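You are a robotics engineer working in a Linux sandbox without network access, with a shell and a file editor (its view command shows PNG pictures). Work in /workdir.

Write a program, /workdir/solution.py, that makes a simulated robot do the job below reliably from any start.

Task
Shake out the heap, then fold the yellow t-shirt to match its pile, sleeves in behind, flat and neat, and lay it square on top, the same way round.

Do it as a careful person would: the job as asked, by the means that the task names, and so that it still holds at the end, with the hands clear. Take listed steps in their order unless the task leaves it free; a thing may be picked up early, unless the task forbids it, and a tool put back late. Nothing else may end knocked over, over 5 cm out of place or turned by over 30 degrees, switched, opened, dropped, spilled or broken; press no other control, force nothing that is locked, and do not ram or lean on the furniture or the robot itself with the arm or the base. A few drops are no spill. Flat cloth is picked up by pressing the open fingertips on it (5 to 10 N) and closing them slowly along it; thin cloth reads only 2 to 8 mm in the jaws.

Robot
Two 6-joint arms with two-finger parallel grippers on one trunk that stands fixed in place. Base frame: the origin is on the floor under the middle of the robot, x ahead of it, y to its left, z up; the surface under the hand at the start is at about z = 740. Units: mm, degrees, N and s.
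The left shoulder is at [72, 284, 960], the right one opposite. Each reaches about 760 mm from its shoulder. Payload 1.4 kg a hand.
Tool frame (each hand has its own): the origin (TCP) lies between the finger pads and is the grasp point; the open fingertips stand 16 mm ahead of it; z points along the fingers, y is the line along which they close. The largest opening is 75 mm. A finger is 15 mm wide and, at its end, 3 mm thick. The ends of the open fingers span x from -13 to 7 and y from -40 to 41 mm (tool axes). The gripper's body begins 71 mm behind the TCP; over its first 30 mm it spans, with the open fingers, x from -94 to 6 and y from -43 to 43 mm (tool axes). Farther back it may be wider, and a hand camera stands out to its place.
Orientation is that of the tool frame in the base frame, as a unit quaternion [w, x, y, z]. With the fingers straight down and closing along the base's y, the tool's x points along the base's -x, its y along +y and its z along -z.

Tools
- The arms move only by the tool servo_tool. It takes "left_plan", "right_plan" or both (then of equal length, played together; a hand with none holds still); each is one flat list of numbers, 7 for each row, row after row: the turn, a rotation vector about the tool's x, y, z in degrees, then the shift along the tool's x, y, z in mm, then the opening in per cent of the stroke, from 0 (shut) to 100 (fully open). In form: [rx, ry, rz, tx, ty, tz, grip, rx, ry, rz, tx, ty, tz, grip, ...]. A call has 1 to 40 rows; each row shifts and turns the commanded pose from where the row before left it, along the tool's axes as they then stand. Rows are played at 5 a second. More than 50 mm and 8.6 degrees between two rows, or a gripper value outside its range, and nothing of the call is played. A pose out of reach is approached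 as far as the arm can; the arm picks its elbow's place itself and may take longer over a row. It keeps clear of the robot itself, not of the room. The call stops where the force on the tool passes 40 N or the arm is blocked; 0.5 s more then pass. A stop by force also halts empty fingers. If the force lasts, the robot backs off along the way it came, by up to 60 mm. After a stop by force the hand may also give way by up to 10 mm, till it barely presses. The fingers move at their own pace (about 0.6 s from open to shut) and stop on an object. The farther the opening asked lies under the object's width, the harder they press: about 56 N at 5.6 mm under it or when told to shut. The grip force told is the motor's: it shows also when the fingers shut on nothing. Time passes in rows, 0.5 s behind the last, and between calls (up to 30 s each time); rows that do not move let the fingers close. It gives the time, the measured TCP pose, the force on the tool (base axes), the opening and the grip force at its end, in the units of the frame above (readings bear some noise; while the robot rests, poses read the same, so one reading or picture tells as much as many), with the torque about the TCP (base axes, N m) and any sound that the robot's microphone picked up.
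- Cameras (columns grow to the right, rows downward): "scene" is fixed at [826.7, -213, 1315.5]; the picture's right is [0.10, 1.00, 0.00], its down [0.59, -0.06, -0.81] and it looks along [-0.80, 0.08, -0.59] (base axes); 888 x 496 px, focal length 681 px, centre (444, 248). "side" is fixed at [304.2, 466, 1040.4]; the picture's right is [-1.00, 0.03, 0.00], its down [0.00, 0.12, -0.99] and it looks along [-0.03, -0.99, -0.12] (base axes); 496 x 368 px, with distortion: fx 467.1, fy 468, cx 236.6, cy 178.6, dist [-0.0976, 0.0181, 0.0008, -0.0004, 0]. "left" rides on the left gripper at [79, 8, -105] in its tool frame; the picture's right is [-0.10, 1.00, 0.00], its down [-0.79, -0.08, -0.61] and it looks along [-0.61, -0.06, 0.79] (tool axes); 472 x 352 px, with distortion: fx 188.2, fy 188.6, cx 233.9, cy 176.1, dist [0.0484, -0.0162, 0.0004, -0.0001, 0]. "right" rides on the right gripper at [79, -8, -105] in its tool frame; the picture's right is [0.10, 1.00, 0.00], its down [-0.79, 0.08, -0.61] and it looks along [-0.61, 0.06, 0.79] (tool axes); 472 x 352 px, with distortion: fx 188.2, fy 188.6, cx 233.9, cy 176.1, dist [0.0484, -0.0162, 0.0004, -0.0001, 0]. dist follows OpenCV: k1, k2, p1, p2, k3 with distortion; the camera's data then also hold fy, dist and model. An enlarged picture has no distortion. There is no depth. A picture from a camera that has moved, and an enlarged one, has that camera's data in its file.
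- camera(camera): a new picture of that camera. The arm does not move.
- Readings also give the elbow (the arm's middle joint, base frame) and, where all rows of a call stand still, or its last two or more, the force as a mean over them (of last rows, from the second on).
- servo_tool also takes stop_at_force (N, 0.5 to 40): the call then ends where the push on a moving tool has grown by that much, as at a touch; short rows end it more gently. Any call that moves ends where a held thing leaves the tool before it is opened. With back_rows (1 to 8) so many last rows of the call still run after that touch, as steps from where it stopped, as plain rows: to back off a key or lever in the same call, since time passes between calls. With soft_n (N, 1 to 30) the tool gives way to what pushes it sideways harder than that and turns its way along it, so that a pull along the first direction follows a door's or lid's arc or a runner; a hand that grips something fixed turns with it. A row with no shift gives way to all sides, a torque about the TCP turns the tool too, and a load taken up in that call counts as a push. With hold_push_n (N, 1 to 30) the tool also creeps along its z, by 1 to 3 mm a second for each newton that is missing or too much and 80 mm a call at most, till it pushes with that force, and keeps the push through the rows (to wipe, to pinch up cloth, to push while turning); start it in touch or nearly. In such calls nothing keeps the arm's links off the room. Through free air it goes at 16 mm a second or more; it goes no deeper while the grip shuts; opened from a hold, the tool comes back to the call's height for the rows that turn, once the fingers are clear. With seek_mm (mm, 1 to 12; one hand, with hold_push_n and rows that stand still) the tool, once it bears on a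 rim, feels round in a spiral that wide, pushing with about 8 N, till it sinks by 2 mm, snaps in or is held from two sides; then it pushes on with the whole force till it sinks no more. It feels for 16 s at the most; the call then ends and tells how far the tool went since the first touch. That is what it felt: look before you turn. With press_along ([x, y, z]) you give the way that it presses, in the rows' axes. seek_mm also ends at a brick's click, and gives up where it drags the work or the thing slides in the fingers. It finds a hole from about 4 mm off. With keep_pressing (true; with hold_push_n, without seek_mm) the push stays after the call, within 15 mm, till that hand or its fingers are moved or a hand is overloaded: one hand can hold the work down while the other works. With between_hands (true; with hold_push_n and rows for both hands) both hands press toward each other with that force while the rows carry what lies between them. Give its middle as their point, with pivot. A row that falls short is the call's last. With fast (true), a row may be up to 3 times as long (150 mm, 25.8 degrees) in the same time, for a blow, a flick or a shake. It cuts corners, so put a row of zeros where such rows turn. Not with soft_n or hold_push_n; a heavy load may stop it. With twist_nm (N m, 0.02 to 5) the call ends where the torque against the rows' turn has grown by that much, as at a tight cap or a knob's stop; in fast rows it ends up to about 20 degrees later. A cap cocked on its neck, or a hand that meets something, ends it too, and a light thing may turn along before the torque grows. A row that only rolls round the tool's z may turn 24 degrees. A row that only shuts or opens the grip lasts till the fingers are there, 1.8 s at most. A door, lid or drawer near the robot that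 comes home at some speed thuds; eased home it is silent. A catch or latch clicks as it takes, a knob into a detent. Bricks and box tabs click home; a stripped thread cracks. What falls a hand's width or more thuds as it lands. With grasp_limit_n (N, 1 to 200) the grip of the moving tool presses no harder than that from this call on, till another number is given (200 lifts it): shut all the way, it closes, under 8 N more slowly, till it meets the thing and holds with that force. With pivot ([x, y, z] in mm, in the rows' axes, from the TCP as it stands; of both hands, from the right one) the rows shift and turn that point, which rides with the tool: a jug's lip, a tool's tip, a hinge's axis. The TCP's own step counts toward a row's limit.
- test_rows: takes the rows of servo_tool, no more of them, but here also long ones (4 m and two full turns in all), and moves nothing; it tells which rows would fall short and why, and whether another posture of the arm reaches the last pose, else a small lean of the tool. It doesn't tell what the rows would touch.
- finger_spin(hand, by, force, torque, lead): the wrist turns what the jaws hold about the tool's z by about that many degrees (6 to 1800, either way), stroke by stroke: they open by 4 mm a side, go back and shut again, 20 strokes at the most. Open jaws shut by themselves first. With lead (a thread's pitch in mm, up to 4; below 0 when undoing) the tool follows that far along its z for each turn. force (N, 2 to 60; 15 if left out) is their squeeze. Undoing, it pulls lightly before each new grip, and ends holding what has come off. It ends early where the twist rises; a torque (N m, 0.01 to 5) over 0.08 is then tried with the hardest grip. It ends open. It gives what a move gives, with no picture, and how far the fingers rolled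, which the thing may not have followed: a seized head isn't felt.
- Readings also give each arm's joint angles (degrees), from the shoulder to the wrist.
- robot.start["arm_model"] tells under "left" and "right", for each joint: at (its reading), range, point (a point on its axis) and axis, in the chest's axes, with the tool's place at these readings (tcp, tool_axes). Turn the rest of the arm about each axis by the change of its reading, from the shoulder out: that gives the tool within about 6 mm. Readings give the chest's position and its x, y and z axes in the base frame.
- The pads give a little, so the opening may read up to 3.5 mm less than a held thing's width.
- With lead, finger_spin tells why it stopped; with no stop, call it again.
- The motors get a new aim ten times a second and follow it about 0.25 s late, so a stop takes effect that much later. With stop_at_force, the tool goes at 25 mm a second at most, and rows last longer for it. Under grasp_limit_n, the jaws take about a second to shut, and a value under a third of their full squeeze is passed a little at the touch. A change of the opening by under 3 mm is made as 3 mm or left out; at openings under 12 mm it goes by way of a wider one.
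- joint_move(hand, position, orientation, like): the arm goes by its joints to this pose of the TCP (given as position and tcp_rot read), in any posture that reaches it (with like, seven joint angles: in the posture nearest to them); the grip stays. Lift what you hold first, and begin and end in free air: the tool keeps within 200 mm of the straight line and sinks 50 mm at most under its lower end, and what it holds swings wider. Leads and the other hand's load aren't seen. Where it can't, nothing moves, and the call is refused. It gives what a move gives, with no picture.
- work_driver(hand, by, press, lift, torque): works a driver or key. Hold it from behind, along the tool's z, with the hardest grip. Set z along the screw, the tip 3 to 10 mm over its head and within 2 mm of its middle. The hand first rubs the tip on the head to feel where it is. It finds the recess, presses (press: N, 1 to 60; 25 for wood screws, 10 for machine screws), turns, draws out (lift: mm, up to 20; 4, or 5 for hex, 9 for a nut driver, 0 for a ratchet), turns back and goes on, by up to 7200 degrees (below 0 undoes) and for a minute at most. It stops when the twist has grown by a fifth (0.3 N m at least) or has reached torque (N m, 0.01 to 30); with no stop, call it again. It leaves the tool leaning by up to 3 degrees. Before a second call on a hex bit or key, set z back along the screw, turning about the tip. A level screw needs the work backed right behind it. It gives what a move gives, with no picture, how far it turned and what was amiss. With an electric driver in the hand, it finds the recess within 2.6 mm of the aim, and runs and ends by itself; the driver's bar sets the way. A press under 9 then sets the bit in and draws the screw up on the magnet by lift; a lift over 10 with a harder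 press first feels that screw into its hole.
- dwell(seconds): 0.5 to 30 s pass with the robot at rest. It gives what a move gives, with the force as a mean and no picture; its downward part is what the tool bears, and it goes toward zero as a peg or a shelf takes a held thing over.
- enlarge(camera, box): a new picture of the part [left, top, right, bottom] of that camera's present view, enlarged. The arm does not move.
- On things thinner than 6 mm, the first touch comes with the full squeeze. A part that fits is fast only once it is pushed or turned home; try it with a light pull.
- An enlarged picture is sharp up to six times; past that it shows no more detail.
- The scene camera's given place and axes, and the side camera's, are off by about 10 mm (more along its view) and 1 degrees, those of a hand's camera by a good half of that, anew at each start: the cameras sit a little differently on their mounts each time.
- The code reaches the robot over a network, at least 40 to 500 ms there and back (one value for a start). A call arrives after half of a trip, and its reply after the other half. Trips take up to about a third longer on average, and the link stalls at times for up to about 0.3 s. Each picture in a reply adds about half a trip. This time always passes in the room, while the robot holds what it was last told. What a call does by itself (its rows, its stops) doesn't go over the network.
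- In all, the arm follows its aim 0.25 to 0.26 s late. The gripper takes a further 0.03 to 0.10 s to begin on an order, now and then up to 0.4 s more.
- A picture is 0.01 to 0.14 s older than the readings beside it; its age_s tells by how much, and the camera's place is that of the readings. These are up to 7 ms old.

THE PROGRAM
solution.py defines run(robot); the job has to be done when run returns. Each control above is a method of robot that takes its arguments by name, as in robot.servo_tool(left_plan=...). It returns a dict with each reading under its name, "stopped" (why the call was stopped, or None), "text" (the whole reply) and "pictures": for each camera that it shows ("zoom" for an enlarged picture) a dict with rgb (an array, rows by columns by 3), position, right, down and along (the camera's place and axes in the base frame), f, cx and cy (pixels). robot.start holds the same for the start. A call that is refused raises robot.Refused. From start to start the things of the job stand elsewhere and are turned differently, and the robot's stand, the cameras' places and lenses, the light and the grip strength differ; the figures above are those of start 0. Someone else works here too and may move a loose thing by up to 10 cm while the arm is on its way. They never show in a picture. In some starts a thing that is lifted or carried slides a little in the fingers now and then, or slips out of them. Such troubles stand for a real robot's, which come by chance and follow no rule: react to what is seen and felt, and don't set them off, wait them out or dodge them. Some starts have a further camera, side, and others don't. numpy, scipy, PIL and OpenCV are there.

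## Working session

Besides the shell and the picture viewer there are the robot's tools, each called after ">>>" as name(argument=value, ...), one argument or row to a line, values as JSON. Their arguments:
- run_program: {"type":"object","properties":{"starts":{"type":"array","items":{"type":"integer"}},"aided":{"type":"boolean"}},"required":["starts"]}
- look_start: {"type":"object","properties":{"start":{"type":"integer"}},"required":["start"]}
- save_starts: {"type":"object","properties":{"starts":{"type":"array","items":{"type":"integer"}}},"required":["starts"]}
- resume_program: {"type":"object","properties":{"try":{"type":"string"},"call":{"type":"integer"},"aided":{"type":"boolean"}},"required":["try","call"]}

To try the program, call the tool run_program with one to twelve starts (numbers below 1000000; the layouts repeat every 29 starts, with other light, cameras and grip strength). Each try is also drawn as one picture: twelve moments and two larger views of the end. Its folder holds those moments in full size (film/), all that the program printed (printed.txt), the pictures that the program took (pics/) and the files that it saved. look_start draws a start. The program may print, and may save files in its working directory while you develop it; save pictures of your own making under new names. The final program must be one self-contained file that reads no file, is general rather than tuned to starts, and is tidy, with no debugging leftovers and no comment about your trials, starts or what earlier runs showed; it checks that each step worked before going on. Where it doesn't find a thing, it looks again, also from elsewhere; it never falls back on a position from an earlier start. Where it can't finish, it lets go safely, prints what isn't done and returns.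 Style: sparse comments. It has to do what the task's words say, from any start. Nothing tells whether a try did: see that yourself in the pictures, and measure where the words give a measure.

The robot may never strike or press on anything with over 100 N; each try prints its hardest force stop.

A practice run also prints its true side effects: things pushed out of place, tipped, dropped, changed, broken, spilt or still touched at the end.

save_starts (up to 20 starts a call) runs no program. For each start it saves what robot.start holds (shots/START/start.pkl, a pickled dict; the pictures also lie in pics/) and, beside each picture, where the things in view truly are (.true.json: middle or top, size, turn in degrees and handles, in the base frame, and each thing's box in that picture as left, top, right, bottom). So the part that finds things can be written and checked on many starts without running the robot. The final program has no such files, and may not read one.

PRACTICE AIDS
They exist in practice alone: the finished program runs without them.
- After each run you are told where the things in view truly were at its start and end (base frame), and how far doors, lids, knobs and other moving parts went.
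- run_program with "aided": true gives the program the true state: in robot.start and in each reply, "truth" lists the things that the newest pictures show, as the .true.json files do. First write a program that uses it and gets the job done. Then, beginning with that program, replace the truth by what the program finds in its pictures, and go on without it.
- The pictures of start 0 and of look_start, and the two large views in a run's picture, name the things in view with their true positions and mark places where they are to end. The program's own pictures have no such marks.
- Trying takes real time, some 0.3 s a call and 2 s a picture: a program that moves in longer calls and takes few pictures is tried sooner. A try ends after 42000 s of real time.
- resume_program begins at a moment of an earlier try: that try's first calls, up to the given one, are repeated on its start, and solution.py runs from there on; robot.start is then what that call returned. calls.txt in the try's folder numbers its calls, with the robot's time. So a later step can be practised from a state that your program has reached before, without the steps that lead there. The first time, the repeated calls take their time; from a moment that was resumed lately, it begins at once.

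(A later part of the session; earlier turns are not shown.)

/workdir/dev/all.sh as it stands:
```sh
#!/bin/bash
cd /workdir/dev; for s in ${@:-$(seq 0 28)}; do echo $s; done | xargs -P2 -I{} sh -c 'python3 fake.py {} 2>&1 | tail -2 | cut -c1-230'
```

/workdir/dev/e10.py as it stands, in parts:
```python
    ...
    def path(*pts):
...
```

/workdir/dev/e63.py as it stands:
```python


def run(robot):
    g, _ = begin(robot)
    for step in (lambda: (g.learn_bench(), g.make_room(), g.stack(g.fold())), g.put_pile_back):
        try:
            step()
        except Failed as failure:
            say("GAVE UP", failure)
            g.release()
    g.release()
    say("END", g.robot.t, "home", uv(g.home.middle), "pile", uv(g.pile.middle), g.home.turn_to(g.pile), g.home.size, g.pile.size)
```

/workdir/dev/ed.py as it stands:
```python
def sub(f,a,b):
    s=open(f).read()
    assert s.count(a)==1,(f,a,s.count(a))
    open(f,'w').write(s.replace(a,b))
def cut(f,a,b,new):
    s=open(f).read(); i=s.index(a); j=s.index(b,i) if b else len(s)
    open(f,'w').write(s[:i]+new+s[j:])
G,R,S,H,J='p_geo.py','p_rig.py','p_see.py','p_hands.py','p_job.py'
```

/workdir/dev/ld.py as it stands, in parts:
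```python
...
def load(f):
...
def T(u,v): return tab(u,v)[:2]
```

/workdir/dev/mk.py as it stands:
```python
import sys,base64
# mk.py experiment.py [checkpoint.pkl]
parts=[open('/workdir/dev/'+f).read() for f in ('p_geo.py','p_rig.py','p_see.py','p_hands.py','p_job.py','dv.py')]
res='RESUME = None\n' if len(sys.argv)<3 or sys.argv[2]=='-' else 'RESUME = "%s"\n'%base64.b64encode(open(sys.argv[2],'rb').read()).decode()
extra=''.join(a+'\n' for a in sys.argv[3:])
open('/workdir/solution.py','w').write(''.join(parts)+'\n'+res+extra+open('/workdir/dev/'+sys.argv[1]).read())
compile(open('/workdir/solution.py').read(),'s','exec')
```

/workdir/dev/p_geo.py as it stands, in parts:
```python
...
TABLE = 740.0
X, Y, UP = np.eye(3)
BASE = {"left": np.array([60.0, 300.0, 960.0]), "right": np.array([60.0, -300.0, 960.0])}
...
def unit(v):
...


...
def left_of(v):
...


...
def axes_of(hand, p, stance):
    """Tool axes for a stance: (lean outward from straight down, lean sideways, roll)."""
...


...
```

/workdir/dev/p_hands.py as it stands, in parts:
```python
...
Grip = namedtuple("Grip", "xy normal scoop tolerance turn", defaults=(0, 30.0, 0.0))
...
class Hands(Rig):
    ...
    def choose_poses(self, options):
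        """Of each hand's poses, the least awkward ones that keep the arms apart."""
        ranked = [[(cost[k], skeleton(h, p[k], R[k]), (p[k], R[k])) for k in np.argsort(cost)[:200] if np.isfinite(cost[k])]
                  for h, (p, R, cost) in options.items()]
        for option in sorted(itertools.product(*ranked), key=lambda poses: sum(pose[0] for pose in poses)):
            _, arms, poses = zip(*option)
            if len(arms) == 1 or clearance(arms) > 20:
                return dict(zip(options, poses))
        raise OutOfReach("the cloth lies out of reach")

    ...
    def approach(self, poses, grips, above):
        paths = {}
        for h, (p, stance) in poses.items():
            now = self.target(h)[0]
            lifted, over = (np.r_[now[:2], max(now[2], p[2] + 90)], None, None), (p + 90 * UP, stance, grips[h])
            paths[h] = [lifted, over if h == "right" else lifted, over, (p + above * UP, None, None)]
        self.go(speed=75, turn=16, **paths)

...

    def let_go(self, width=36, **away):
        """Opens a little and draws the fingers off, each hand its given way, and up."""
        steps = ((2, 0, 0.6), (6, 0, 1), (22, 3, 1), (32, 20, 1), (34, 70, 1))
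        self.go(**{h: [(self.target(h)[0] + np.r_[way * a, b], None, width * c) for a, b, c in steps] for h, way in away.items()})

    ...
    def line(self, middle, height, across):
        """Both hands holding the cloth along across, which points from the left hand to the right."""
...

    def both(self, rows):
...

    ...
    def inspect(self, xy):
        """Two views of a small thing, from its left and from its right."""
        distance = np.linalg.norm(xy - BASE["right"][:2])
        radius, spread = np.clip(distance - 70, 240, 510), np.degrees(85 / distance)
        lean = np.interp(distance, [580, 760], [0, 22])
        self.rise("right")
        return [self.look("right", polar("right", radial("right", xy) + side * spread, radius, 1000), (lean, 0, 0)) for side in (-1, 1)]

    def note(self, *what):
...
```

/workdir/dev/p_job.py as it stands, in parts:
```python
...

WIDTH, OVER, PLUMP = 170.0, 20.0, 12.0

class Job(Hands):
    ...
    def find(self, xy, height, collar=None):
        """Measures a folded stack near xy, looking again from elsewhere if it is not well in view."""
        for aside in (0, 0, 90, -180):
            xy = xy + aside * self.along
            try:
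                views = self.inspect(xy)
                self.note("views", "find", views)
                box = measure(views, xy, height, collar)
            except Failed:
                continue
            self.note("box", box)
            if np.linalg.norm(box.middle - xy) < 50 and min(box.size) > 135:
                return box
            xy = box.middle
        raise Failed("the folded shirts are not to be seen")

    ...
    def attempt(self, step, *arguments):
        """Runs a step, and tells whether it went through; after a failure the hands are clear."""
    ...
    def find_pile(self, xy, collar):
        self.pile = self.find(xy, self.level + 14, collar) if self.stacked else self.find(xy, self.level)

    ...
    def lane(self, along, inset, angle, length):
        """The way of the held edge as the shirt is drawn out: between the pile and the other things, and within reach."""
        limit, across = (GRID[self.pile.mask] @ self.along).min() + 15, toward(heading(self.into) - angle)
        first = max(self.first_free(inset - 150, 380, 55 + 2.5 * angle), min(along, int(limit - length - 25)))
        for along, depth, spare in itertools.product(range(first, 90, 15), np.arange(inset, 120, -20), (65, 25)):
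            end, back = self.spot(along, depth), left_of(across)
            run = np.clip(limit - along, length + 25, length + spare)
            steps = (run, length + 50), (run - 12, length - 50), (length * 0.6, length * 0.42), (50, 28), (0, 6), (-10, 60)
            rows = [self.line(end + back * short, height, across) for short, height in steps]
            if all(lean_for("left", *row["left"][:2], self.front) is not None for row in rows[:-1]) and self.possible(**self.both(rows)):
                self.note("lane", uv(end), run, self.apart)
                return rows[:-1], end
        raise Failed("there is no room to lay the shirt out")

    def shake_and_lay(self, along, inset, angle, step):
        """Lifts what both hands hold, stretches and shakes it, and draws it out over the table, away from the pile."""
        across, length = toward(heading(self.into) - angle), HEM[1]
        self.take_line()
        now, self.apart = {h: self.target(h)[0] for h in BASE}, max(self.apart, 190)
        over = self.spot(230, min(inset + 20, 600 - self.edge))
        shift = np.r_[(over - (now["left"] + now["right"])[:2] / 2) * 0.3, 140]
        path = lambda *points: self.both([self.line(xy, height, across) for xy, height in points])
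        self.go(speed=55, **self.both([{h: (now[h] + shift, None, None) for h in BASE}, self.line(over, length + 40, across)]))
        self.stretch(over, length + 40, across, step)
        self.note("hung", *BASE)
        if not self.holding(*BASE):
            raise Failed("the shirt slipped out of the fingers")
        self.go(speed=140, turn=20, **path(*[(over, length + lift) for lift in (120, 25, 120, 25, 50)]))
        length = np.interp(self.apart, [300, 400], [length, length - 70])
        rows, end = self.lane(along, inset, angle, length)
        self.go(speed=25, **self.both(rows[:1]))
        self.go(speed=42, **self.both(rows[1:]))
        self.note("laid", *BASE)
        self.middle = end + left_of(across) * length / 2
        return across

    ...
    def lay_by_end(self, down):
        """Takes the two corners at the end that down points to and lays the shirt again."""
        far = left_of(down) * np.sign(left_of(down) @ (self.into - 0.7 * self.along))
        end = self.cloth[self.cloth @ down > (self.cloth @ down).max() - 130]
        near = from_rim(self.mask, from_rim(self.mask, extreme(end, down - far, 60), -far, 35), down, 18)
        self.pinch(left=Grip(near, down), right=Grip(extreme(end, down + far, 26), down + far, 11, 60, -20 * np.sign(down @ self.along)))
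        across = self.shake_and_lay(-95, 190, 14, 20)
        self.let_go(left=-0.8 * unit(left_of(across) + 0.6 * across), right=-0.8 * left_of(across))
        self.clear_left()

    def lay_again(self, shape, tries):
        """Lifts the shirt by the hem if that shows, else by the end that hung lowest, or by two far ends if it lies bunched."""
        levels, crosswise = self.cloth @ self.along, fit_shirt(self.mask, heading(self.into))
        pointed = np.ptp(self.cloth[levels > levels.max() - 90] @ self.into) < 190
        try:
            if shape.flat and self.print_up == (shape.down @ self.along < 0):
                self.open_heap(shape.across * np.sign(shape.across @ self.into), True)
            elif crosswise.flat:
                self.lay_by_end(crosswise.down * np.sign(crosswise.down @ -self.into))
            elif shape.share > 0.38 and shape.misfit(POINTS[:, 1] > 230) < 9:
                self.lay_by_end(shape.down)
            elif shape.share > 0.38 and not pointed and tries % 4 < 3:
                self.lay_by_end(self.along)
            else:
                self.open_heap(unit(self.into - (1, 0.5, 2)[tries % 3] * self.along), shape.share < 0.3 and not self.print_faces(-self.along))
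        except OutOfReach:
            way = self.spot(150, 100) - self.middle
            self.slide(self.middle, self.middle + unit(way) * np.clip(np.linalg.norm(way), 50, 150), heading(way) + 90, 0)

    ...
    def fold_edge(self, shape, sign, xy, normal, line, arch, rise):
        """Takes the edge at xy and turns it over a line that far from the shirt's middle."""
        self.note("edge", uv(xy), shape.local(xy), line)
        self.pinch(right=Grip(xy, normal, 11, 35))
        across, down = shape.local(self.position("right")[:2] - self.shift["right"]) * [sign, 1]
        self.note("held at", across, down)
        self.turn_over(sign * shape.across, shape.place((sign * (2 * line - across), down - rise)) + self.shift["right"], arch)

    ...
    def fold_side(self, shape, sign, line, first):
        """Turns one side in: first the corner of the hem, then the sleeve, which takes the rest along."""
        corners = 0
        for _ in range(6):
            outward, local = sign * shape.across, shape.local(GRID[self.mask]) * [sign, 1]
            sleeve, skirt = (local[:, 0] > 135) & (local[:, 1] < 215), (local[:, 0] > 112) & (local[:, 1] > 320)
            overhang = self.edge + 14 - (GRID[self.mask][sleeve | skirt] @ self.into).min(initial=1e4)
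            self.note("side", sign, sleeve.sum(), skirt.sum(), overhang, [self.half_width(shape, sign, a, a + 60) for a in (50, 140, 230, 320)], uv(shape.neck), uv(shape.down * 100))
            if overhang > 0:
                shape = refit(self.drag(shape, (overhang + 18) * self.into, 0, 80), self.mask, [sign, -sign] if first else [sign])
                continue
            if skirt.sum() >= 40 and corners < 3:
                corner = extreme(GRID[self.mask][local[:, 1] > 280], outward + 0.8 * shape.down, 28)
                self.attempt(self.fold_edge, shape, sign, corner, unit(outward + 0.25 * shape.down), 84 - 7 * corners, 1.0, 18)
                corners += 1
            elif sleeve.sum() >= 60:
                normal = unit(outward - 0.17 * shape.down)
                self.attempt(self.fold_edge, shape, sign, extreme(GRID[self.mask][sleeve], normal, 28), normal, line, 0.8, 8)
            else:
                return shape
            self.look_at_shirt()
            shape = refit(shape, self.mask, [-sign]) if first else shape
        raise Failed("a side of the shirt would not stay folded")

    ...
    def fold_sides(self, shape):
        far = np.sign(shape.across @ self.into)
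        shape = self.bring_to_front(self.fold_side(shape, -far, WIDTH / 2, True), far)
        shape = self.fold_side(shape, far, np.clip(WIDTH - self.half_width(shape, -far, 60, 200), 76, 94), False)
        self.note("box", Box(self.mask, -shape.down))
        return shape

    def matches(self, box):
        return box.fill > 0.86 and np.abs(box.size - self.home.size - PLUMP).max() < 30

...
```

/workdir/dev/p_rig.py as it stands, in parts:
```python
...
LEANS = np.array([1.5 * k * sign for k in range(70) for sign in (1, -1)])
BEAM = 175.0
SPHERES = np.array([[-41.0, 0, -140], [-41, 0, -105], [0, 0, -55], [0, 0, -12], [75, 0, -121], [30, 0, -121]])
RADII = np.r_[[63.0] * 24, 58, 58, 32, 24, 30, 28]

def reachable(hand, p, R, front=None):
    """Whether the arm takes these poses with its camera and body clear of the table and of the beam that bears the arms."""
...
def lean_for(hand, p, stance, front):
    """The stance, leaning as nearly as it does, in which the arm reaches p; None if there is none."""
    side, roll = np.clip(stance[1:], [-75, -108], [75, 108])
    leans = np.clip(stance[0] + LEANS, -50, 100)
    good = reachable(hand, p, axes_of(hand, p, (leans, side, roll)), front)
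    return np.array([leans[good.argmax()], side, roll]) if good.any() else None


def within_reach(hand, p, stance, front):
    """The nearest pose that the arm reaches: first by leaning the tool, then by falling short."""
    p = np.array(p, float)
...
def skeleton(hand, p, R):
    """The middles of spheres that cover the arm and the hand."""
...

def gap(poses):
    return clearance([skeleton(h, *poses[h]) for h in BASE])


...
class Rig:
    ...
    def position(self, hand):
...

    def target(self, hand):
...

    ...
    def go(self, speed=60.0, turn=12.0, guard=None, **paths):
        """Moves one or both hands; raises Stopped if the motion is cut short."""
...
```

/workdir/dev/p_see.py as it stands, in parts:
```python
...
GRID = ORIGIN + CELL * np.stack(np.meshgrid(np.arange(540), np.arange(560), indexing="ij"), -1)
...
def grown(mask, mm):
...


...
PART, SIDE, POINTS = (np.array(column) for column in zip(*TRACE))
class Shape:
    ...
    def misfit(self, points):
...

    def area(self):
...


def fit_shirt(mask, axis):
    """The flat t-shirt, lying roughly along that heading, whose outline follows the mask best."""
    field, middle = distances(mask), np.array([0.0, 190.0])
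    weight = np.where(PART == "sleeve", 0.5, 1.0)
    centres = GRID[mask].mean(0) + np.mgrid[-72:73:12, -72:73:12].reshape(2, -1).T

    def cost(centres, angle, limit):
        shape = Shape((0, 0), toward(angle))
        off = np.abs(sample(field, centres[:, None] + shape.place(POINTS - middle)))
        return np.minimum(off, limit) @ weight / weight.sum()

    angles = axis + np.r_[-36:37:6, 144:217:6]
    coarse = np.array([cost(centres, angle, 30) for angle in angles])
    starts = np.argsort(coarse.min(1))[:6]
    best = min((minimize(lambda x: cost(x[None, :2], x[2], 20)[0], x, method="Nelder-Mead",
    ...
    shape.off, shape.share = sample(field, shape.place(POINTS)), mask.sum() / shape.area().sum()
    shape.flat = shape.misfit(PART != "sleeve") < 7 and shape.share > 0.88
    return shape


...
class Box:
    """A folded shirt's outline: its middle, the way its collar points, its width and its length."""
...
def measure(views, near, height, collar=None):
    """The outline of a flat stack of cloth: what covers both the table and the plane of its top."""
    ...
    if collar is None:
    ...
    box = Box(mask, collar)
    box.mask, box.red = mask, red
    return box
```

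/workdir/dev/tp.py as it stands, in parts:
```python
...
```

```bash
cd /workdir/dev; cat > t_strip.py <<'E'
from ld import *
import zlib,re
names=[]
for g in sys.argv[1:]:
  for d in sorted(glob.glob('/workdir/runs/'+g)):
    L=open(d+'/log.txt').read().split('\n')
    for i,l in enumerate(L):
        if l.startswith('    half'):
            n=[int(re.search(r'#(\d+)',x).group(1)) for x in L[:i] if x.startswith('== shirt')][-1]
            c=pickle.loads(zlib.decompress(open(d+'/c%03d.pkl'%n,'rb').read()))['rig']
            b=Box(c['mask'],c['along']); P=GRID[c['mask']]-b.middle; far=b.across*np.sign(b.across@c['into'])
            W=np.array([np.percentile(P[abs(P@b.collar-k)<8]@far,[0,100]) for k in (150,100,50,0,-50,-100,-160)])
            nx=[x for x in L[i:] if x.startswith('    box')][:1]
            print(d[14:],n,W[:,0].round().astype(int),W[:,1].round().astype(int),np.diff(W).ravel().round().astype(int),nx[0][-22:] if nx else '')
            names.append('%s/v%03d'%(d[14:],n))
open('/tmp/names','w').write(','.join(names))
E
python3 t_strip.py '064_*'; python3 tp.py $(cat /tmp/names) 4 8 220 1.1
```

```text
064_start11 220 [-84 -88 -88 -88 -89 -88 -77] [80 84 85 88 89 89 89] [164 172 173 176 178 176 166]  [194. 186.] fill 0.94
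064_start12 185 [-79 -83 -87 -90 -88 -77 -54] [89 88 88 88 89 89 86] [168 171 175 178 177 166 140]  [187. 188.] fill 0.92
064_start13 304 [-87 -90 -88 -88 -87 -86 -77] [89 88 87 88 88 89 87] [176 177 176 176 175 175 163]  [195. 192.] fill 0.94
064_start14 195 [-85 -88 -87 -85 -82 -79 -73] [86 86 86 86 86 85 86] [171 174 172 171 167 164 159]  [193. 181.] fill 0.94
064_start17 527 [-81 -86 -87 -85 -83 -81 -68] [86 86 86 86 85 80 72] [167 172 172 171 167 161 140]  [190. 187.] fill 0.95
064_start19 242 [-87 -87 -85 -86 -87 -84 -71] [84 85 86 88 86 82 76] [171 172 171 173 173 167 147]  [186. 192.] fill 0.93
064_start26 213 [-91 -89 -87 -83 -80 -76 -68] [89 87 87 88 88 88 89] [180 176 174 171 168 164 157]  [191. 188.] fill 0.93
064_start28 183 [-88 -87 -89 -90 -88 -87 -79] [90 88 86 86 86 87 90] [178 174 174 176 174 174 168]  [193. 184.] fill 0.92
064_start4 187 [-86 -88 -89 -90 -90 -89 -72] [91 89 87 85 87 88 91] [177 177 176 175 176 177 163]  [209. 187.] fill 0.93
064_start5 194 [-87 -84 -84 -86 -85 -82 -70] [89 87 83 80 76 71 61] [176 171 167 166 161 153 131]  [173. 181.] fill 0.93
064_start7 293 [-83 -89 -91 -90 -89 -88 -72] [90 90 89 88 88 91 89] [173 179 179 179 177 179 161]  [191. 195.] fill 0.92
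```

View /workdir/v/a.jpg

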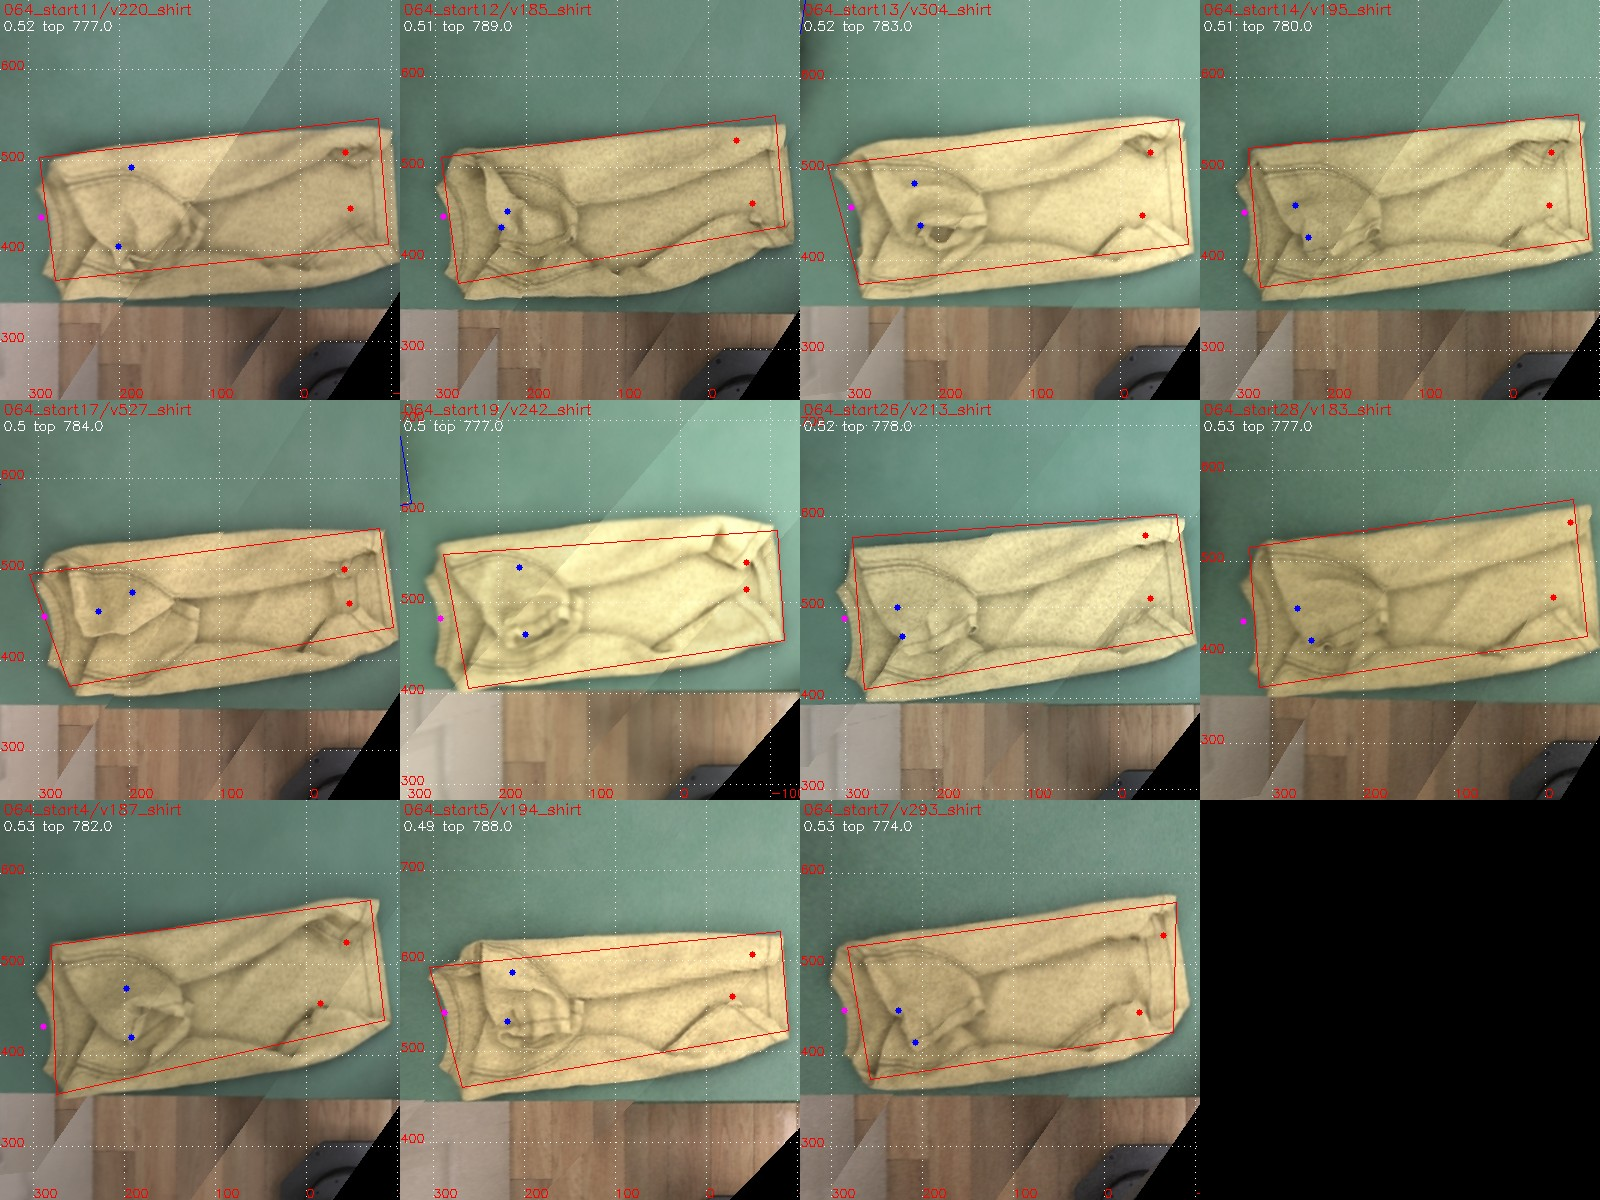

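```bash
cd /workdir/dev; cat > /tmp/e.py <<'E'
from ed import *
sub(R,'''    side, roll = np.clip(stance[1:], [-75, -108], [75, 108])
    leans = np.clip(stance[0] + LEANS, -50, 100)
    good = reachable(hand, p, axes_of(hand, p, (leans, side, roll)), front)
    return np.array([leans[good.argmax()], side, roll]) if good.any() else None
''','''    leans = np.clip(stance[0] + LEANS, -50, 100)
    for most in (108, 90):
        side, roll = np.clip(stance[1:], [-75, -most], [75, most])
        good = reachable(hand, p, axes_of(hand, p, (leans, side, roll)), front)
        if good.any():
            return np.array([leans[good.argmax()], side, roll])
''')
sub(R,"RADII = np.r_[[63.0] * 24, 58, 58, 32, 24, 30, 28]","RADII = np.r_[63, 63, 76, [63.0] * 21, 58, 58, 32, 24, 30, 28]")
sub(R,'''def gap(poses):''','''def beam_gap(arm):
    gaps = np.hypot(*np.maximum(arm[:, ::2] - [BEAM - 5, 840], 0).T) - RADII
    return gaps[arm[:, 0] > 100].min()


def gap(poses):''')
sub(H,'''the least awkward ones that keep the arms apart."""
        ranked = [[(cost[k], skeleton(h, p[k], R[k]), (p[k], R[k])) for k in np.argsort(cost)[:200] if np.isfinite(cost[k])]
                  for h, (p, R, cost) in options.items()]
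''','''the least awkward ones that keep the arms apart and off the beam."""
        def rated(hand, cost, p, R):
            return cost + (max(0, 14 - beam_gap(skeleton(hand, p, R))) / 9) ** 2, skeleton(hand, p + 40 * UP, R), (p, R)

        ranked = [[rated(h, cost[k], p[k], R[k]) for k in np.argsort(cost)[:200] if np.isfinite(cost[k])] for h, (p, R, cost) in options.items()]
''')
sub(H,'''            now = self.target(h)[0]
            lifted, over = (np.r_[now[:2], max(now[2], p[2] + 90)], None, None), (p + 90 * UP, stance, grips[h])
''','''            now, hover = self.target(h)[0], 90 if h == "right" else max(above, 55)
            lifted, over = (np.r_[now[:2], max(now[2], p[2] + hover)], None, None), (p + hover * UP, stance, grips[h])
''')
sub(H,'''        radius, spread = np.clip(distance - 70, 240, 510), np.degrees(85 / distance)
        lean = np.interp(distance, [580, 760], [0, 22])
''','''        radius, spread = np.interp(distance, [270, 460, 790], [190, 370, 540]), np.degrees(85 / distance)
''')
sub(H,"radius, 1000), (lean, 0, 0))","radius, 1000), (0, 0, 0))")
sub(S,"    box.mask, box.red = mask, red\n","    box.mask, box.red, box.hidden = mask, red, GRID[grown(mask, 8) & (top.quality == 0)]\n")
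sub(J,'''            if np.linalg.norm(box.middle - xy) < 50 and min(box.size) > 135:
                return box
            xy = box.middle
''','''            cut_off = len(box.hidden) > 200
            if np.linalg.norm(box.middle - xy) < 70 and min(box.size) > 135 and not cut_off:
                return box
            xy = box.middle + 30 * unit(box.hidden.mean(0) - box.middle) if cut_off else box.middle
''')
sub(J,"self.level + 14, collar)","self.level + 32, collar)")
sub(J,"WIDTH, OVER, PLUMP = 170.0, 20.0, 12.0","WIDTH, OVER, PLUMP = 164.0, 17.0, 12.0")
sub(J,"84 - 7 * corners","WIDTH / 2 - 1 - 7 * corners")
sub(J,"60, 200), 76, 94)","60, 200), 73, 91)")
sub(J,"Grip(xy, normal, 11, 35))","Grip(xy, normal, 11, 35, -35))")
sub(S,'''    shape.flat = ''','''    shape.error = shape.misfit(SIDE != 0) + 30 * (mask & ~shape.area()).sum() / mask.sum()
    shape.flat = ''')
sub(J,"            elif crosswise.flat:\n","            elif crosswise.error < min(11.5, shape.error - 4):\n")
sub(J,"elif shape.share > 0.38 and shape.misfit(POINTS[:, 1] > 230) < 9:","elif shape.misfit(POINTS[:, 1] > 230) < 5 and (shape.share > 0.8 or shape.down @ self.along > 0):")
sub(J,"self.into - 0.7 * self.along","self.into - 1.5 * self.along")
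sub(J,'''        self.go(speed=55, **self.both([{h: (now[h] + shift, None, None) for h in BASE}, self.line(over, length + 40, across)]))
''','''        halfway = self.line(over - shift[:2], 280, unit(across + unit((now["right"] - now["left"])[:2])))
        self.go(speed=55, **self.both([{h: (now[h] + shift, None, None) for h in BASE}, halfway, self.line(over, length + 40, across)]))
''')
E
python3 - <<'E'
exec(open('/tmp/e.py').read())
E
grep -h "^laid" ../runs/064_start1[37]/log.txt | cut -c1-130 | head -14
```

```text
laid     #76 t=110.6 l uv [-38. 340. 754.] err [ 5. 11.  9.] F [ 1. -2.  1.] open 3.1 st [ 30. -25. -30.]
laid     #76 t=110.6 r uv [-56. 729. 746.] err [ 7. -3.  0.] F [2. 1. 3.] open 2.2 st [ -0.   0. -74.]
laid     #104 t=150.7 l uv [-38. 416. 761.] err [ 7. 12. 15.] F [ 1. -2.  1.] open 2.2 st [ 42. -25. -13.]
laid     #104 t=150.7 r uv [-103.  678.  748.] err [ 9. -1.  2.] F [1. 2. 0.] open 1.9 st [-0.  0. 31.]
laid     #129 t=184.6 l uv [-25. 344. 755.] err [ 3. 10. 10.] F [ 2. -2.  0.] open 2.2 st [ 30. -23. -19.]
laid     #129 t=184.6 r uv [-124.  750.  754.] err [5. 2. 8.] F [0. 2. 0.] open 1.9 st [ 1.  0. 22.]
laid     #152 t=217.9 l uv [-41. 421. 760.] err [ 5. 11. 14.] F [ 0. -3.  1.] open 2.4 st [ 43. -25.  -8.]
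laid     #152 t=217.9 r uv [-106.  671.  748.] err [ 4. -1.  2.] F [3. 2. 3.] open 1.9 st [ -0.   0. -65.]
laid     #175 t=250.8 l uv [-36. 403. 756.] err [ 5. 10. 11.] F [-1.  3.  0.] open 2.4 st [ 39. -25. -16.]
laid     #175 t=250.8 r uv [-108.  685.  746.] err [ 7. -4.  0.] F [1. 1. 5.] open 1.9 st [-0.  0. 19.]
laid     #198 t=283.1 l uv [-38. 419. 761.] err [ 6. 15. 15.] F [-1.  3.  0.] open 2.2 st [ 42. -25. -11.]
laid     #198 t=283.1 r uv [-103.  675.  749.] err [ 8. -3.  3.] F [ 1. -0.  3.] open 1.9 st [-0.  0. 25.]
laid     #221 t=317.2 l uv [-42. 428. 759.] err [ 6. 10. 13.] F [ 0. -2.  0.] open 2.6 st [ 43. -25.  17.]
laid     #221 t=317.2 r uv [-101.  662.  748.] err [ 7. -3.  2.] F [-0.  2.  0.] open 2.4 st [ -0.   0. -25.]
```

```bash
cd /workdir/dev; python3 - <<'E'
from ed import *
sub(H,'''    def let_go(self, width=36, **away):
        """Opens a little and draws the fingers off, each hand its given way, and up."""
        steps = ((2, 0, 0.6), (6, 0, 1), (22, 3, 1), (32, 20, 1), (34, 70, 1))
''','''    def let_go(self, width=36, wipe=22, **away):
        """Opens a little and draws the fingers off, each hand its given way, and up."""
        steps = ((2, 0, 0.6), (6, 0, 1), (wipe, 3, 1), (32, 20, 1), (56 - wipe, 70, 1))
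''')
sub(J,'''        self.let_go(left=-0.8 * unit(left_of(across) + 0.6 * across), right=-0.8 * left_of(across))
''','''        self.go(**{h: [(self.target(h)[0] + UP * (TABLE + 4 - self.position(h)[2]), None, None)] for h in BASE})
        self.note("down", *BASE)
        self.let_go(22, 31, left=-1.35 * unit(left_of(across) + 0.4 * across), right=-1.2 * left_of(across))
''')
sub(J,"55 + 2.5 * angle","52 + 3.5 * angle")
E
cat > e68.py <<'E'


_flatten = Job.flatten
def flatten(g):
    shape = _flatten(g)
    if not hasattr(g, "twice"):
        g.twice = True
        g.attempt(g.lay_by_end, g.along)
        shape = _flatten(g)
    return shape
Job.flatten = flatten
E
cat e63.py >> e68.py; python3 mk.py e63.py; time ./all.sh
```

```text
start 0 ['END 354.1999999999997 home [473. 641.] pile [461. 638.] -1.4687995910644531 [180. 197.] [151. 178.]'] pushes 4 slides 1
start 1 ['END 310.79999999999984 home [483. 621.] pile [473. 615.] -0.19356536865237217 [177. 195.] [149. 177.]'] pushes 4 slides 1
start 3 ['END 305.59999999999985 home [510. 548.] pile [498. 544.] -1.1999664306640625 [178. 197.] [151. 179.]'] pushes 3 slides 1
start 2 ['END 323.3999999999999 home [377. 623.] pile [374. 622.] 1.1990470886230469 [173. 196.] [150. 179.]'] pushes 5 slides 1
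start 5 ['END 323.3999999999999 home [456. 605.] pile [449. 599.] -1.0416221618652628 [176. 197.] [151. 180.]'] pushes 4 slides 2
start 4 ['GAVE UP the shirt could not be laid out flat', 'END 558.8000000000003 home [481. 590.] pile [481. 590.] -0.4753570556640625 [169. 205.] [169. 205.]'] pushes 0 slides 1
start 6 ['END 335.5999999999999 home [414. 669.] pile [404. 658.] 0.25464439392089844 [176. 195.] [150. 178.]'] pushes 3 slides 1
start 7 ['END 340.39999999999975 home [476. 634.] pile [477. 632.] -0.3465423583984375 [180. 193.] [151. 179.]'] pushes 3 slides 1
start 8 ['END 309.5999999999998 home [510. 532.] pile [499. 527.] 0.055736541748046875 [176. 199.] [151. 178.]'] pushes 4 slides 1
start 9 ['END 340.9999999999998 home [475. 639.] pile [467. 631.] 4.27476692199707 [178. 193.] [152. 178.]'] pushes 3 slides 1
start 10 ['END 336.79999999999995 home [395. 594.] pile [395. 587.] 1.1062660217285156 [171. 199.] [151. 179.]'] pushes 3 slides 1
start 11 ['END 341.9999999999997 home [474. 602.] pile [475. 597.] 0.0 [181. 197.] [152. 175.]'] pushes 3 slides 1
start 12 ['END 301.7999999999999 home [455. 511.] pile [441. 505.] -1.7357025146484375 [174. 195.] [151. 178.]'] pushes 3 slides 1
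start 13 ['END 303.39999999999986 home [446. 634.] pile [435. 620.] -5.137931823730469 [176. 195.] [149. 177.]'] pushes 3 slides 1
start 14 ['END 342.7999999999997 home [474. 602.] pile [475. 597.] 0.0 [181. 197.] [152. 175.]'] pushes 3 slides 1
start 15 ['END 343.19999999999976 home [474. 602.] pile [475. 597.] 0.0 [181. 197.] [152. 175.]'] pushes 3 slides 1
start 16 ['END 347.7999999999997 home [474. 602.] pile [464. 598.] -1.363922119140625 [181. 197.] [152. 179.]'] pushes 4 slides 1
start 17 ['END 306.1999999999998 home [474. 602.] pile [475. 597.] 0.0 [181. 197.] [152. 175.]'] pushes 3 slides 1
start 18 ['END 342.7999999999997 home [474. 602.] pile [475. 597.] 0.0 [181. 197.] [152. 175.]'] pushes 3 slides 1
start 19 ['END 341.79999999999984 home [378. 697.] pile [378. 690.] 5.140380859375 [169. 203.] [152. 179.]'] pushes 3 slides 1
start 21 ['END 346.99999999999983 home [339. 661.] pile [335. 650.] -1.1013603210449219 [171. 198.] [151. 179.]'] pushes 4 slides 1
start 20 ['END 306.1999999999998 home [474. 602.] pile [475. 597.] 0.0 [181. 197.] [152. 175.]'] pushes 3 slides 1
start 22 ['END 342.7999999999997 home [474. 602.] pile [475. 597.] 0.0 [181. 197.] [152. 175.]'] pushes 3 slides 1
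start 23 ['END 342.9999999999997 home [474. 602.] pile [475. 597.] 0.0 [181. 197.] [152. 175.]'] pushes 3 slides 1
start 24 ['END 306.1999999999998 home [474. 602.] pile [475. 597.] 0.0 [181. 197.] [152. 175.]'] pushes 3 slides 1
start 25 ['END 342.19999999999976 home [474. 602.] pile [475. 597.] 0.0 [181. 197.] [152. 175.]'] pushes 3 slides 1
start 26 ['END 347.7999999999997 home [474. 602.] pile [464. 598.] -1.363922119140625 [181. 197.] [152. 179.]'] pushes 4 slides 1
start 27 ['END 348.1999999999998 home [446. 577.] pile [441. 575.] 0.0 [171. 200.] [150. 178.]'] pushes 4 slides 1
start 28 ['END 308.9999999999997 home [487. 515.] pile [485. 518.] -0.12203598022460938 [175. 195.] [150. 178.]'] pushes 4 slides 1
real	5m25.308s
user	9m42.988s
sys	0m36.532s
```

```bash
cd /workdir/dev; grep -c -E "FAILED|CLOSE" /tmp/fake*/log.txt | grep -v ":0"; grep -E "FAILED|CLOSE|box|fit" /tmp/fake4/log.txt | head -8 | cut -c1-150; grep -h lane /tmp/fake{0,1,5,6,19,2}/log.txt | cut -c1-60
```

```text
    box [481. 590.] theta 57 [169. 205.] fill 1.00
    fit 17.05 42.01 20.0 0.19 True [181. 525.] [-94. -34.]
    fit 7.87 199.57 2.84 0.71 False [-165.  522.] [100.   6.]
    fit 2.5 215.71 2.76 0.98 False [316. 634.] [-97. -25.]
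    box [108. 462.] theta 0 [180. 383.] fill 0.99
    box [ 11. 458.] theta 180 [172. 185.] fill 1.00
    fit 16.04 84.18 20.0 0.29 True [-95. 469.] [100.  -2.]
    fit 10.07 35.18 9.89 0.57 False [-98. 583.] [100.   6.]
    lane [-55. 530.] 385.0 425.0
    lane [-55. 530.] 385.0 425.0
    lane [-50. 543.] 447.24 267.67
    lane [-40. 530.] 385.0 425.0
    lane [ -0. 543.] 415.0 264.51
    lane [-72. 577.] 385.0 425.0
    lane [-92. 582.] 415.0 264.38
    lane [-55. 530.] 381.46 425.0
    lane [-55. 530.] 381.46 425.0
    lane [-50. 592.] 415.0 268.8
    lane [-55. 530.] 345.0 425.0
    lane [-55. 530.] 345.0 425.0
    lane [-130.  572.] 415.0 268.65
    lane [-55. 530.] 385.0 425.0
    lane [-90. 593.] 415.0 264.46
```

```bash
cd /workdir/dev; python3 - <<'E'
from ed import *
sub(J,"52 + 3.5 * angle","52 + 3 * angle")
sub(J,"WIDTH, OVER, PLUMP = 164.0, 17.0, 12.0","WIDTH, OVER, PLUMP = 164.0, 17.0, (16.0, -4.0)")
sub(J,"PLUMP).max() < 30","PLUMP).max() < 32")
E
./all.sh 4 1; python3 mk.py e68.py
```

```text
start 1 ['END 310.79999999999984 home [483. 621.] pile [473. 615.] -0.19356536865237217 [177. 195.] [149. 177.]'] pushes 4 slides 1
start 4 ['GAVE UP the shirt could not be laid out flat', 'END 558.8000000000003 home [481. 590.] pile [481. 590.] -0.4753570556640625 [169. 205.] [169. 205.]'] pushes 0 slides 1
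```

```bash
cd /workdir/dev; grep -E "FAILED|CLOSE|box|fit|half" /tmp/fake4/log.txt | head -9 | cut -c1-150; grep -n -i "red\|200, *[0-9]*, *[0-9]*)" fake.py | head; grep -n -A12 "def fold_in_half\|'fold_in_half'" fake.py | head -40
```

```text
    box [481. 590.] theta 57 [169. 205.] fill 1.00
    fit 17.05 42.01 20.0 0.19 True [181. 525.] [-94. -34.]
    fit 7.87 199.57 2.84 0.71 False [-165.  522.] [100.   6.]
    fit 2.5 215.71 2.76 0.98 False [316. 634.] [-97. -25.]
    box [108. 462.] theta 0 [180. 383.] fill 0.99
    half 381.84 [376. 549.] [375. 549.] [75.  0.] (26, 394) (23, 529)
    box [ 11. 458.] theta 180 [172. 185.] fill 1.00
    fit 16.04 84.18 20.0 0.29 True [-95. 469.] [100.  -2.]
    fit 10.07 35.18 9.89 0.57 False [-98. 583.] [100.   6.]
67:        Y=(200,190,130)
```

```bash
cd /workdir/dev; sed -n 55,90p fake.py; cat > t_red2.py <<'E'
from ld import *
import re
for d in sorted(glob.glob('/workdir/runs/06[0-9]_*'))+sorted(glob.glob('/workdir/runs/05[5-9]_*')):
    if not os.path.exists(d+'/log.txt'): continue
    L=open(d+'/log.txt').read().split('\n')
    for i,l in enumerate(L):
        if l.startswith('    half'):
            n=[int(re.search(r'#(\d+)',x).group(1)) for x in L[i:] if x.startswith('== find')][:1]
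            if not n: continue
            D=load(d+'/v%03d_find.pkl'%n[0]); t=D['truth']['yellow t-shirt']
            b=measure(D['views'],np.array(t['centre'][:2]),22,T(-1,0)); print(d[14:],len(b.red),b.size.round(),round(b.fill,2),end=' ; ')
E
python3 t_red2.py
```

```text
        t=max([t for t in truth if 'folded' in t['name']] or [pickle.load(open('/workdir/dev/piles.pkl','rb')).get(n) or dict(centre=[*S.T(470,600),770],yaw=-135)],key=lambda t:t['centre'][2])
        w.pile=S.Shape(t['centre'][:2],S.toward(t['yaw']+90))
        w.state='heap'; w.shape=S.Shape(S.T(112+w.du,455+w.dv),(1,0)); w.cut=[230,230]; w.cor=[0,0]; w.up=False
    def floor(w,p):
        return 772 if (abs(w.pile.local(p[:2]))<(62,78)).all() else 742
    def render(w,pic,hand):
        v=S.View(pic,hand); h,wd=352,472
        px=np.mgrid[0:h:2,0:wd:2][::-1].reshape(2,-1).T+.5
        P=v.on_plane(px,0); u,vv=(P[:,0]+P[:,1])/2**.5-w.du,(P[:,0]-P[:,1])/2**.5-w.dv
        im=np.tile([170,130,100],(len(P),1)); im[vv>870]=200
        im[(vv>350)&(vv<870)&(u<610)&(u>-450)]=(105,138,123)
        im[(np.hypot(u+190,vv-470)<35)|((u<-170)&(vv>530)&(vv<830))]=(170,130,100)
        Y=(200,190,130)
        def flower(x,y):
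            im[np.hypot(x,y)<19]=(210,70,50); im[np.hypot(abs(x)-36,y-10)<13]=(110,105,170)
        x,y=w.shape.local(v.on_plane(px,4)).T
        if w.state=='heap':
            im[np.hypot(x,y)<85]=Y
            if not w.A: im[np.hypot(x+40,y+40)<12]=(210,70,50)
        elif w.state=='long': im[np.hypot(x*3,y)<190]=Y
        elif w.state=='pack':
            im[(abs(x)<90)&(y>0)&(y<195)]=Y; flower(x,y-80)
        elif w.state in('flat','flop'):
            m=S.sample(w.shape.area(),v.on_plane(px,4))>.5
            m&=(x<w.cut[0])&(-x<w.cut[1])&(x<140+w.cor[0]*(170-y)+(y<170)*99)&(-x<140+w.cor[1]*(170-y)+(y<170)*99)
            if w.state=='flop': m&=y>110
            im[m]=Y
            if w.up: flower(x,y-135)
        for z in (0,20,41):
            x,y=w.pile.local(v.on_plane(px,z)).T; im[(abs(x)<80)&(abs(y)<95)]=Y
        flower(x,15-y)
        return S.cv2.resize(im.reshape(h//2,wd//2,3).astype(np.uint8),(wd,h))
W=World()
def after(name,f,before=None):
    old=getattr(S.Job,name)
    def new(g,*a,**k):
061_start8 184 [190. 197.] 0.94 ; 062_start8 184 [183. 190.] 0.96 ; 063_start8 170 [184. 198.] 0.95 ; 064_start11 197 [194. 186.] 0.94 ; 064_start12 223 [187. 188.] 0.92 ; 064_start13 201 [195. 192.] 0.94 ; 064_start14 224 [193. 181.] 0.94 ; 064_start17 253 [190. 187.] 0.95 ; 064_start19 211 [186. 192.] 0.93 ; 064_start26 208 [191. 188.] 0.93 ; 064_start28 200 [193. 184.] 0.92 ; 064_start4 221 [209. 187.] 0.93 ; 064_start5 142 [173. 181.] 0.93 ; 064_start7 162 [191. 195.] 0.92 ; 056_start1 198 [169. 197.] 0.94 ; 056_start2 205 [174. 196.] 0.89 ; 056_start3 173 [195. 183.] 0.93 ; 056_start4 221 [187. 188.] 0.96 ; 056_start5 128 [204. 214.] 0.9 ; 056_start6 197 [197. 210.] 0.87 ; 056_start8 197 [174. 180.] 0.98 ; 058_start0 221 [205. 196.] 0.92 ; 058_start1 177 [176. 197.]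 0.95 ; 058_start10 174 [179. 189.] 0.93 ; 058_start2 223 [178. 194.] 0.86 ; 058_start21 127 [192. 192.] 0.93 ; 058_start3 205 [175. 187.] 0.93 ; 058_start6 211 [201. 201.] 0.89 ; 058_start8 102 [185. 198.] 0.95 ; 058_start9 213 [184. 199.] 0.93 ; 059_start8 170 [197. 200.] 0.93 ; 
```

```bash
cd /workdir/dev; grep -A12 "^halved" /tmp/fake4/log.txt | head -14 | cut -c1-150; grep -A6 "^halved" /tmp/fake3/log.txt | head -7 | cut -c1-150; sed -n 90,140p fake.py
```

```text
halved   #179 t=195.8 l uv [  6. 377. 760.] err [-0.  0. -0.] F [0. 0. 0.] open 3 st [40. -8. 13.]
halved   #179 t=195.8 r uv [  1. 532. 760.] err [0. 0. 0.] F [0. 0. 0.] open 3 st [  16.   16. -104.]
== shirt #188 t=205 real 16 top 852.0 open 0.21
== find #192 t=208 real 16 top 852.0 open 0.21
    box [ 11. 458.] theta 180 [172. 185.] fill 1.00
== shirt #198 t=211 real 17 top 852.0 open 0.21
    fit 16.04 84.18 20.0 0.29 True [-95. 469.] [100.  -2.]
    aim left [-0.  2.] 0.96 [ 0. -0. -0.]
    aim right [-0. -0.] 0.97 [0. 0. 0.]
pressed  #202 t=215.8 l uv [103. 373. 742.] err [ 0.  0. 20.] F [ 0.  0. 21.] open 26.0 st [24. -0. -0.]
pressed  #202 t=215.8 r uv [-72. 540. 742.] err [ 0.  0. 11.] F [0. 0. 9.] open 26.0 st [  0.   0. -26.]
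closed   #203 t=217.2 l uv [ 93. 368. 742.] err [ 0.  0. 23.] F [ 0.  0. 24.] open 3 st [24. -0. -0.]
closed   #203 t=217.2 r uv [-65. 532. 742.] err [ 0.  0. 14.] F [ 0.  0. 12.] open 3 st [  0.   0. -26.]
pinched  #204 t=218.0 l uv [ 90. 381. 755.] err [ 0.  0. -0.] F [0. 0. 0.] open 3 st [24. -0. -0.]
halved   #179 t=195.8 l uv [  6. 377. 760.] err [0. 0. 0.] F [0. 0. 0.] open 3 st [40. -8. 13.]
halved   #179 t=195.8 r uv [  1. 532. 760.] err [-0. -0.  0.] F [0. 0. 0.] open 3 st [  16.   16. -104.]
== shirt #188 t=205 real 14 top 852.0 open 0.21
== find #192 t=208 real 14 top 852.0 open 0.21
    box [ 11. 458.] theta 180 [172. 185.] fill 1.00
== find #196 t=211 real 15 top 852.0 open 0.21
    box [510. 548.] theta 87 [177. 197.] fill 0.99
    def new(g,*a,**k):
        if before: before(g,*a)
        r=old(g,*a,**k); f(g,r,*a); return r
    setattr(S.Job,name,new)
def lane(g,r,*a): W.lane=(r[1]+S.left_of(S.toward(S.heading(g.into)-a[2])),r[1])
def laid(g,r,*a):
    start,end=W.lane; way=S.unit(end-start); W.limit=0
    if W.state=='heap': W.state,W.up,W.shape='flop',W.A,S.Shape(end+way*110,-way)
    else: W.state,W.up,W.shape='flat',False,S.Shape(end-way*378,way)
def hold(g,*a): W.limit=420 if W.state=='heap' else 262
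def cut(g,r,shape,sign,xy,*a):
    k=int(sign*shape.across@W.shape.across<0)
    if shape.local(xy)[1]>250: W.cor[k]=.27
    else: W.cut[k]=90
def twisted(g,r,*a): W.A=False
def slid(g,r,start,goal,closing,turn,*a):
    R=S.rot(S.UP,turn)[:2,:2]
    W.shape=S.Shape(goal+R@(W.shape.neck-start),R@W.shape.down)
def halved(g,r,*a): W.state,W.shape='pack',S.Shape(W.shape.place((0,390)),-W.shape.down)
def drawn(g,r,start,goal,*a): W.pile=S.Shape(W.pile.neck+goal-start,W.pile.down)
def onto(g,r,*a): W.state='gone'
def shunted(g,r,points):
    z,c,_,_=S.pushed(S.as_complex(W.pile.neck),S.as_complex(W.pile.down),(160,190),*W.push); W.pile=S.Shape(S.as_point(z),S.as_point(c))
oldbest=S.best_push
def best(pile,*a):
    W.push=oldbest(pile,*a); return W.push
S.best_push=best
for n,f in dict(lane=lane,fold_edge=cut,slide=slid,fold_in_half=halved,draw=drawn,draw_onto=onto,shunt=shunted).items(): after(n,f)
after('shake_and_lay',laid,hold)
def swap(g,*a): W.A=False; W.state='long'; W.shape=S.Shape(g.spot(150,70),g.along)
def swapped(g,*a): W.state='heap'
after('change_hands',swapped,swap)
def _cal(c,v):
    for k in c.values(): k.clear=np.ones((352,472),bool); k.colour=np.log(np.array([109/142,142/127.]))
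    for w in v: c[w.hand].correct(w)
    return 0.0
S.calibrate=_cal
f=Fake(int(sys.argv[1])); S.run(f)
L=open('log.txt').read().split('\n')
print('start',sys.argv[1],[l.strip() for l in L if 'FAILED' in l or 'GAVE' in l or 'END' in l], 'pushes',sum(' push ' in l for l in L),'slides',sum('slid ' in l for l in L))
```

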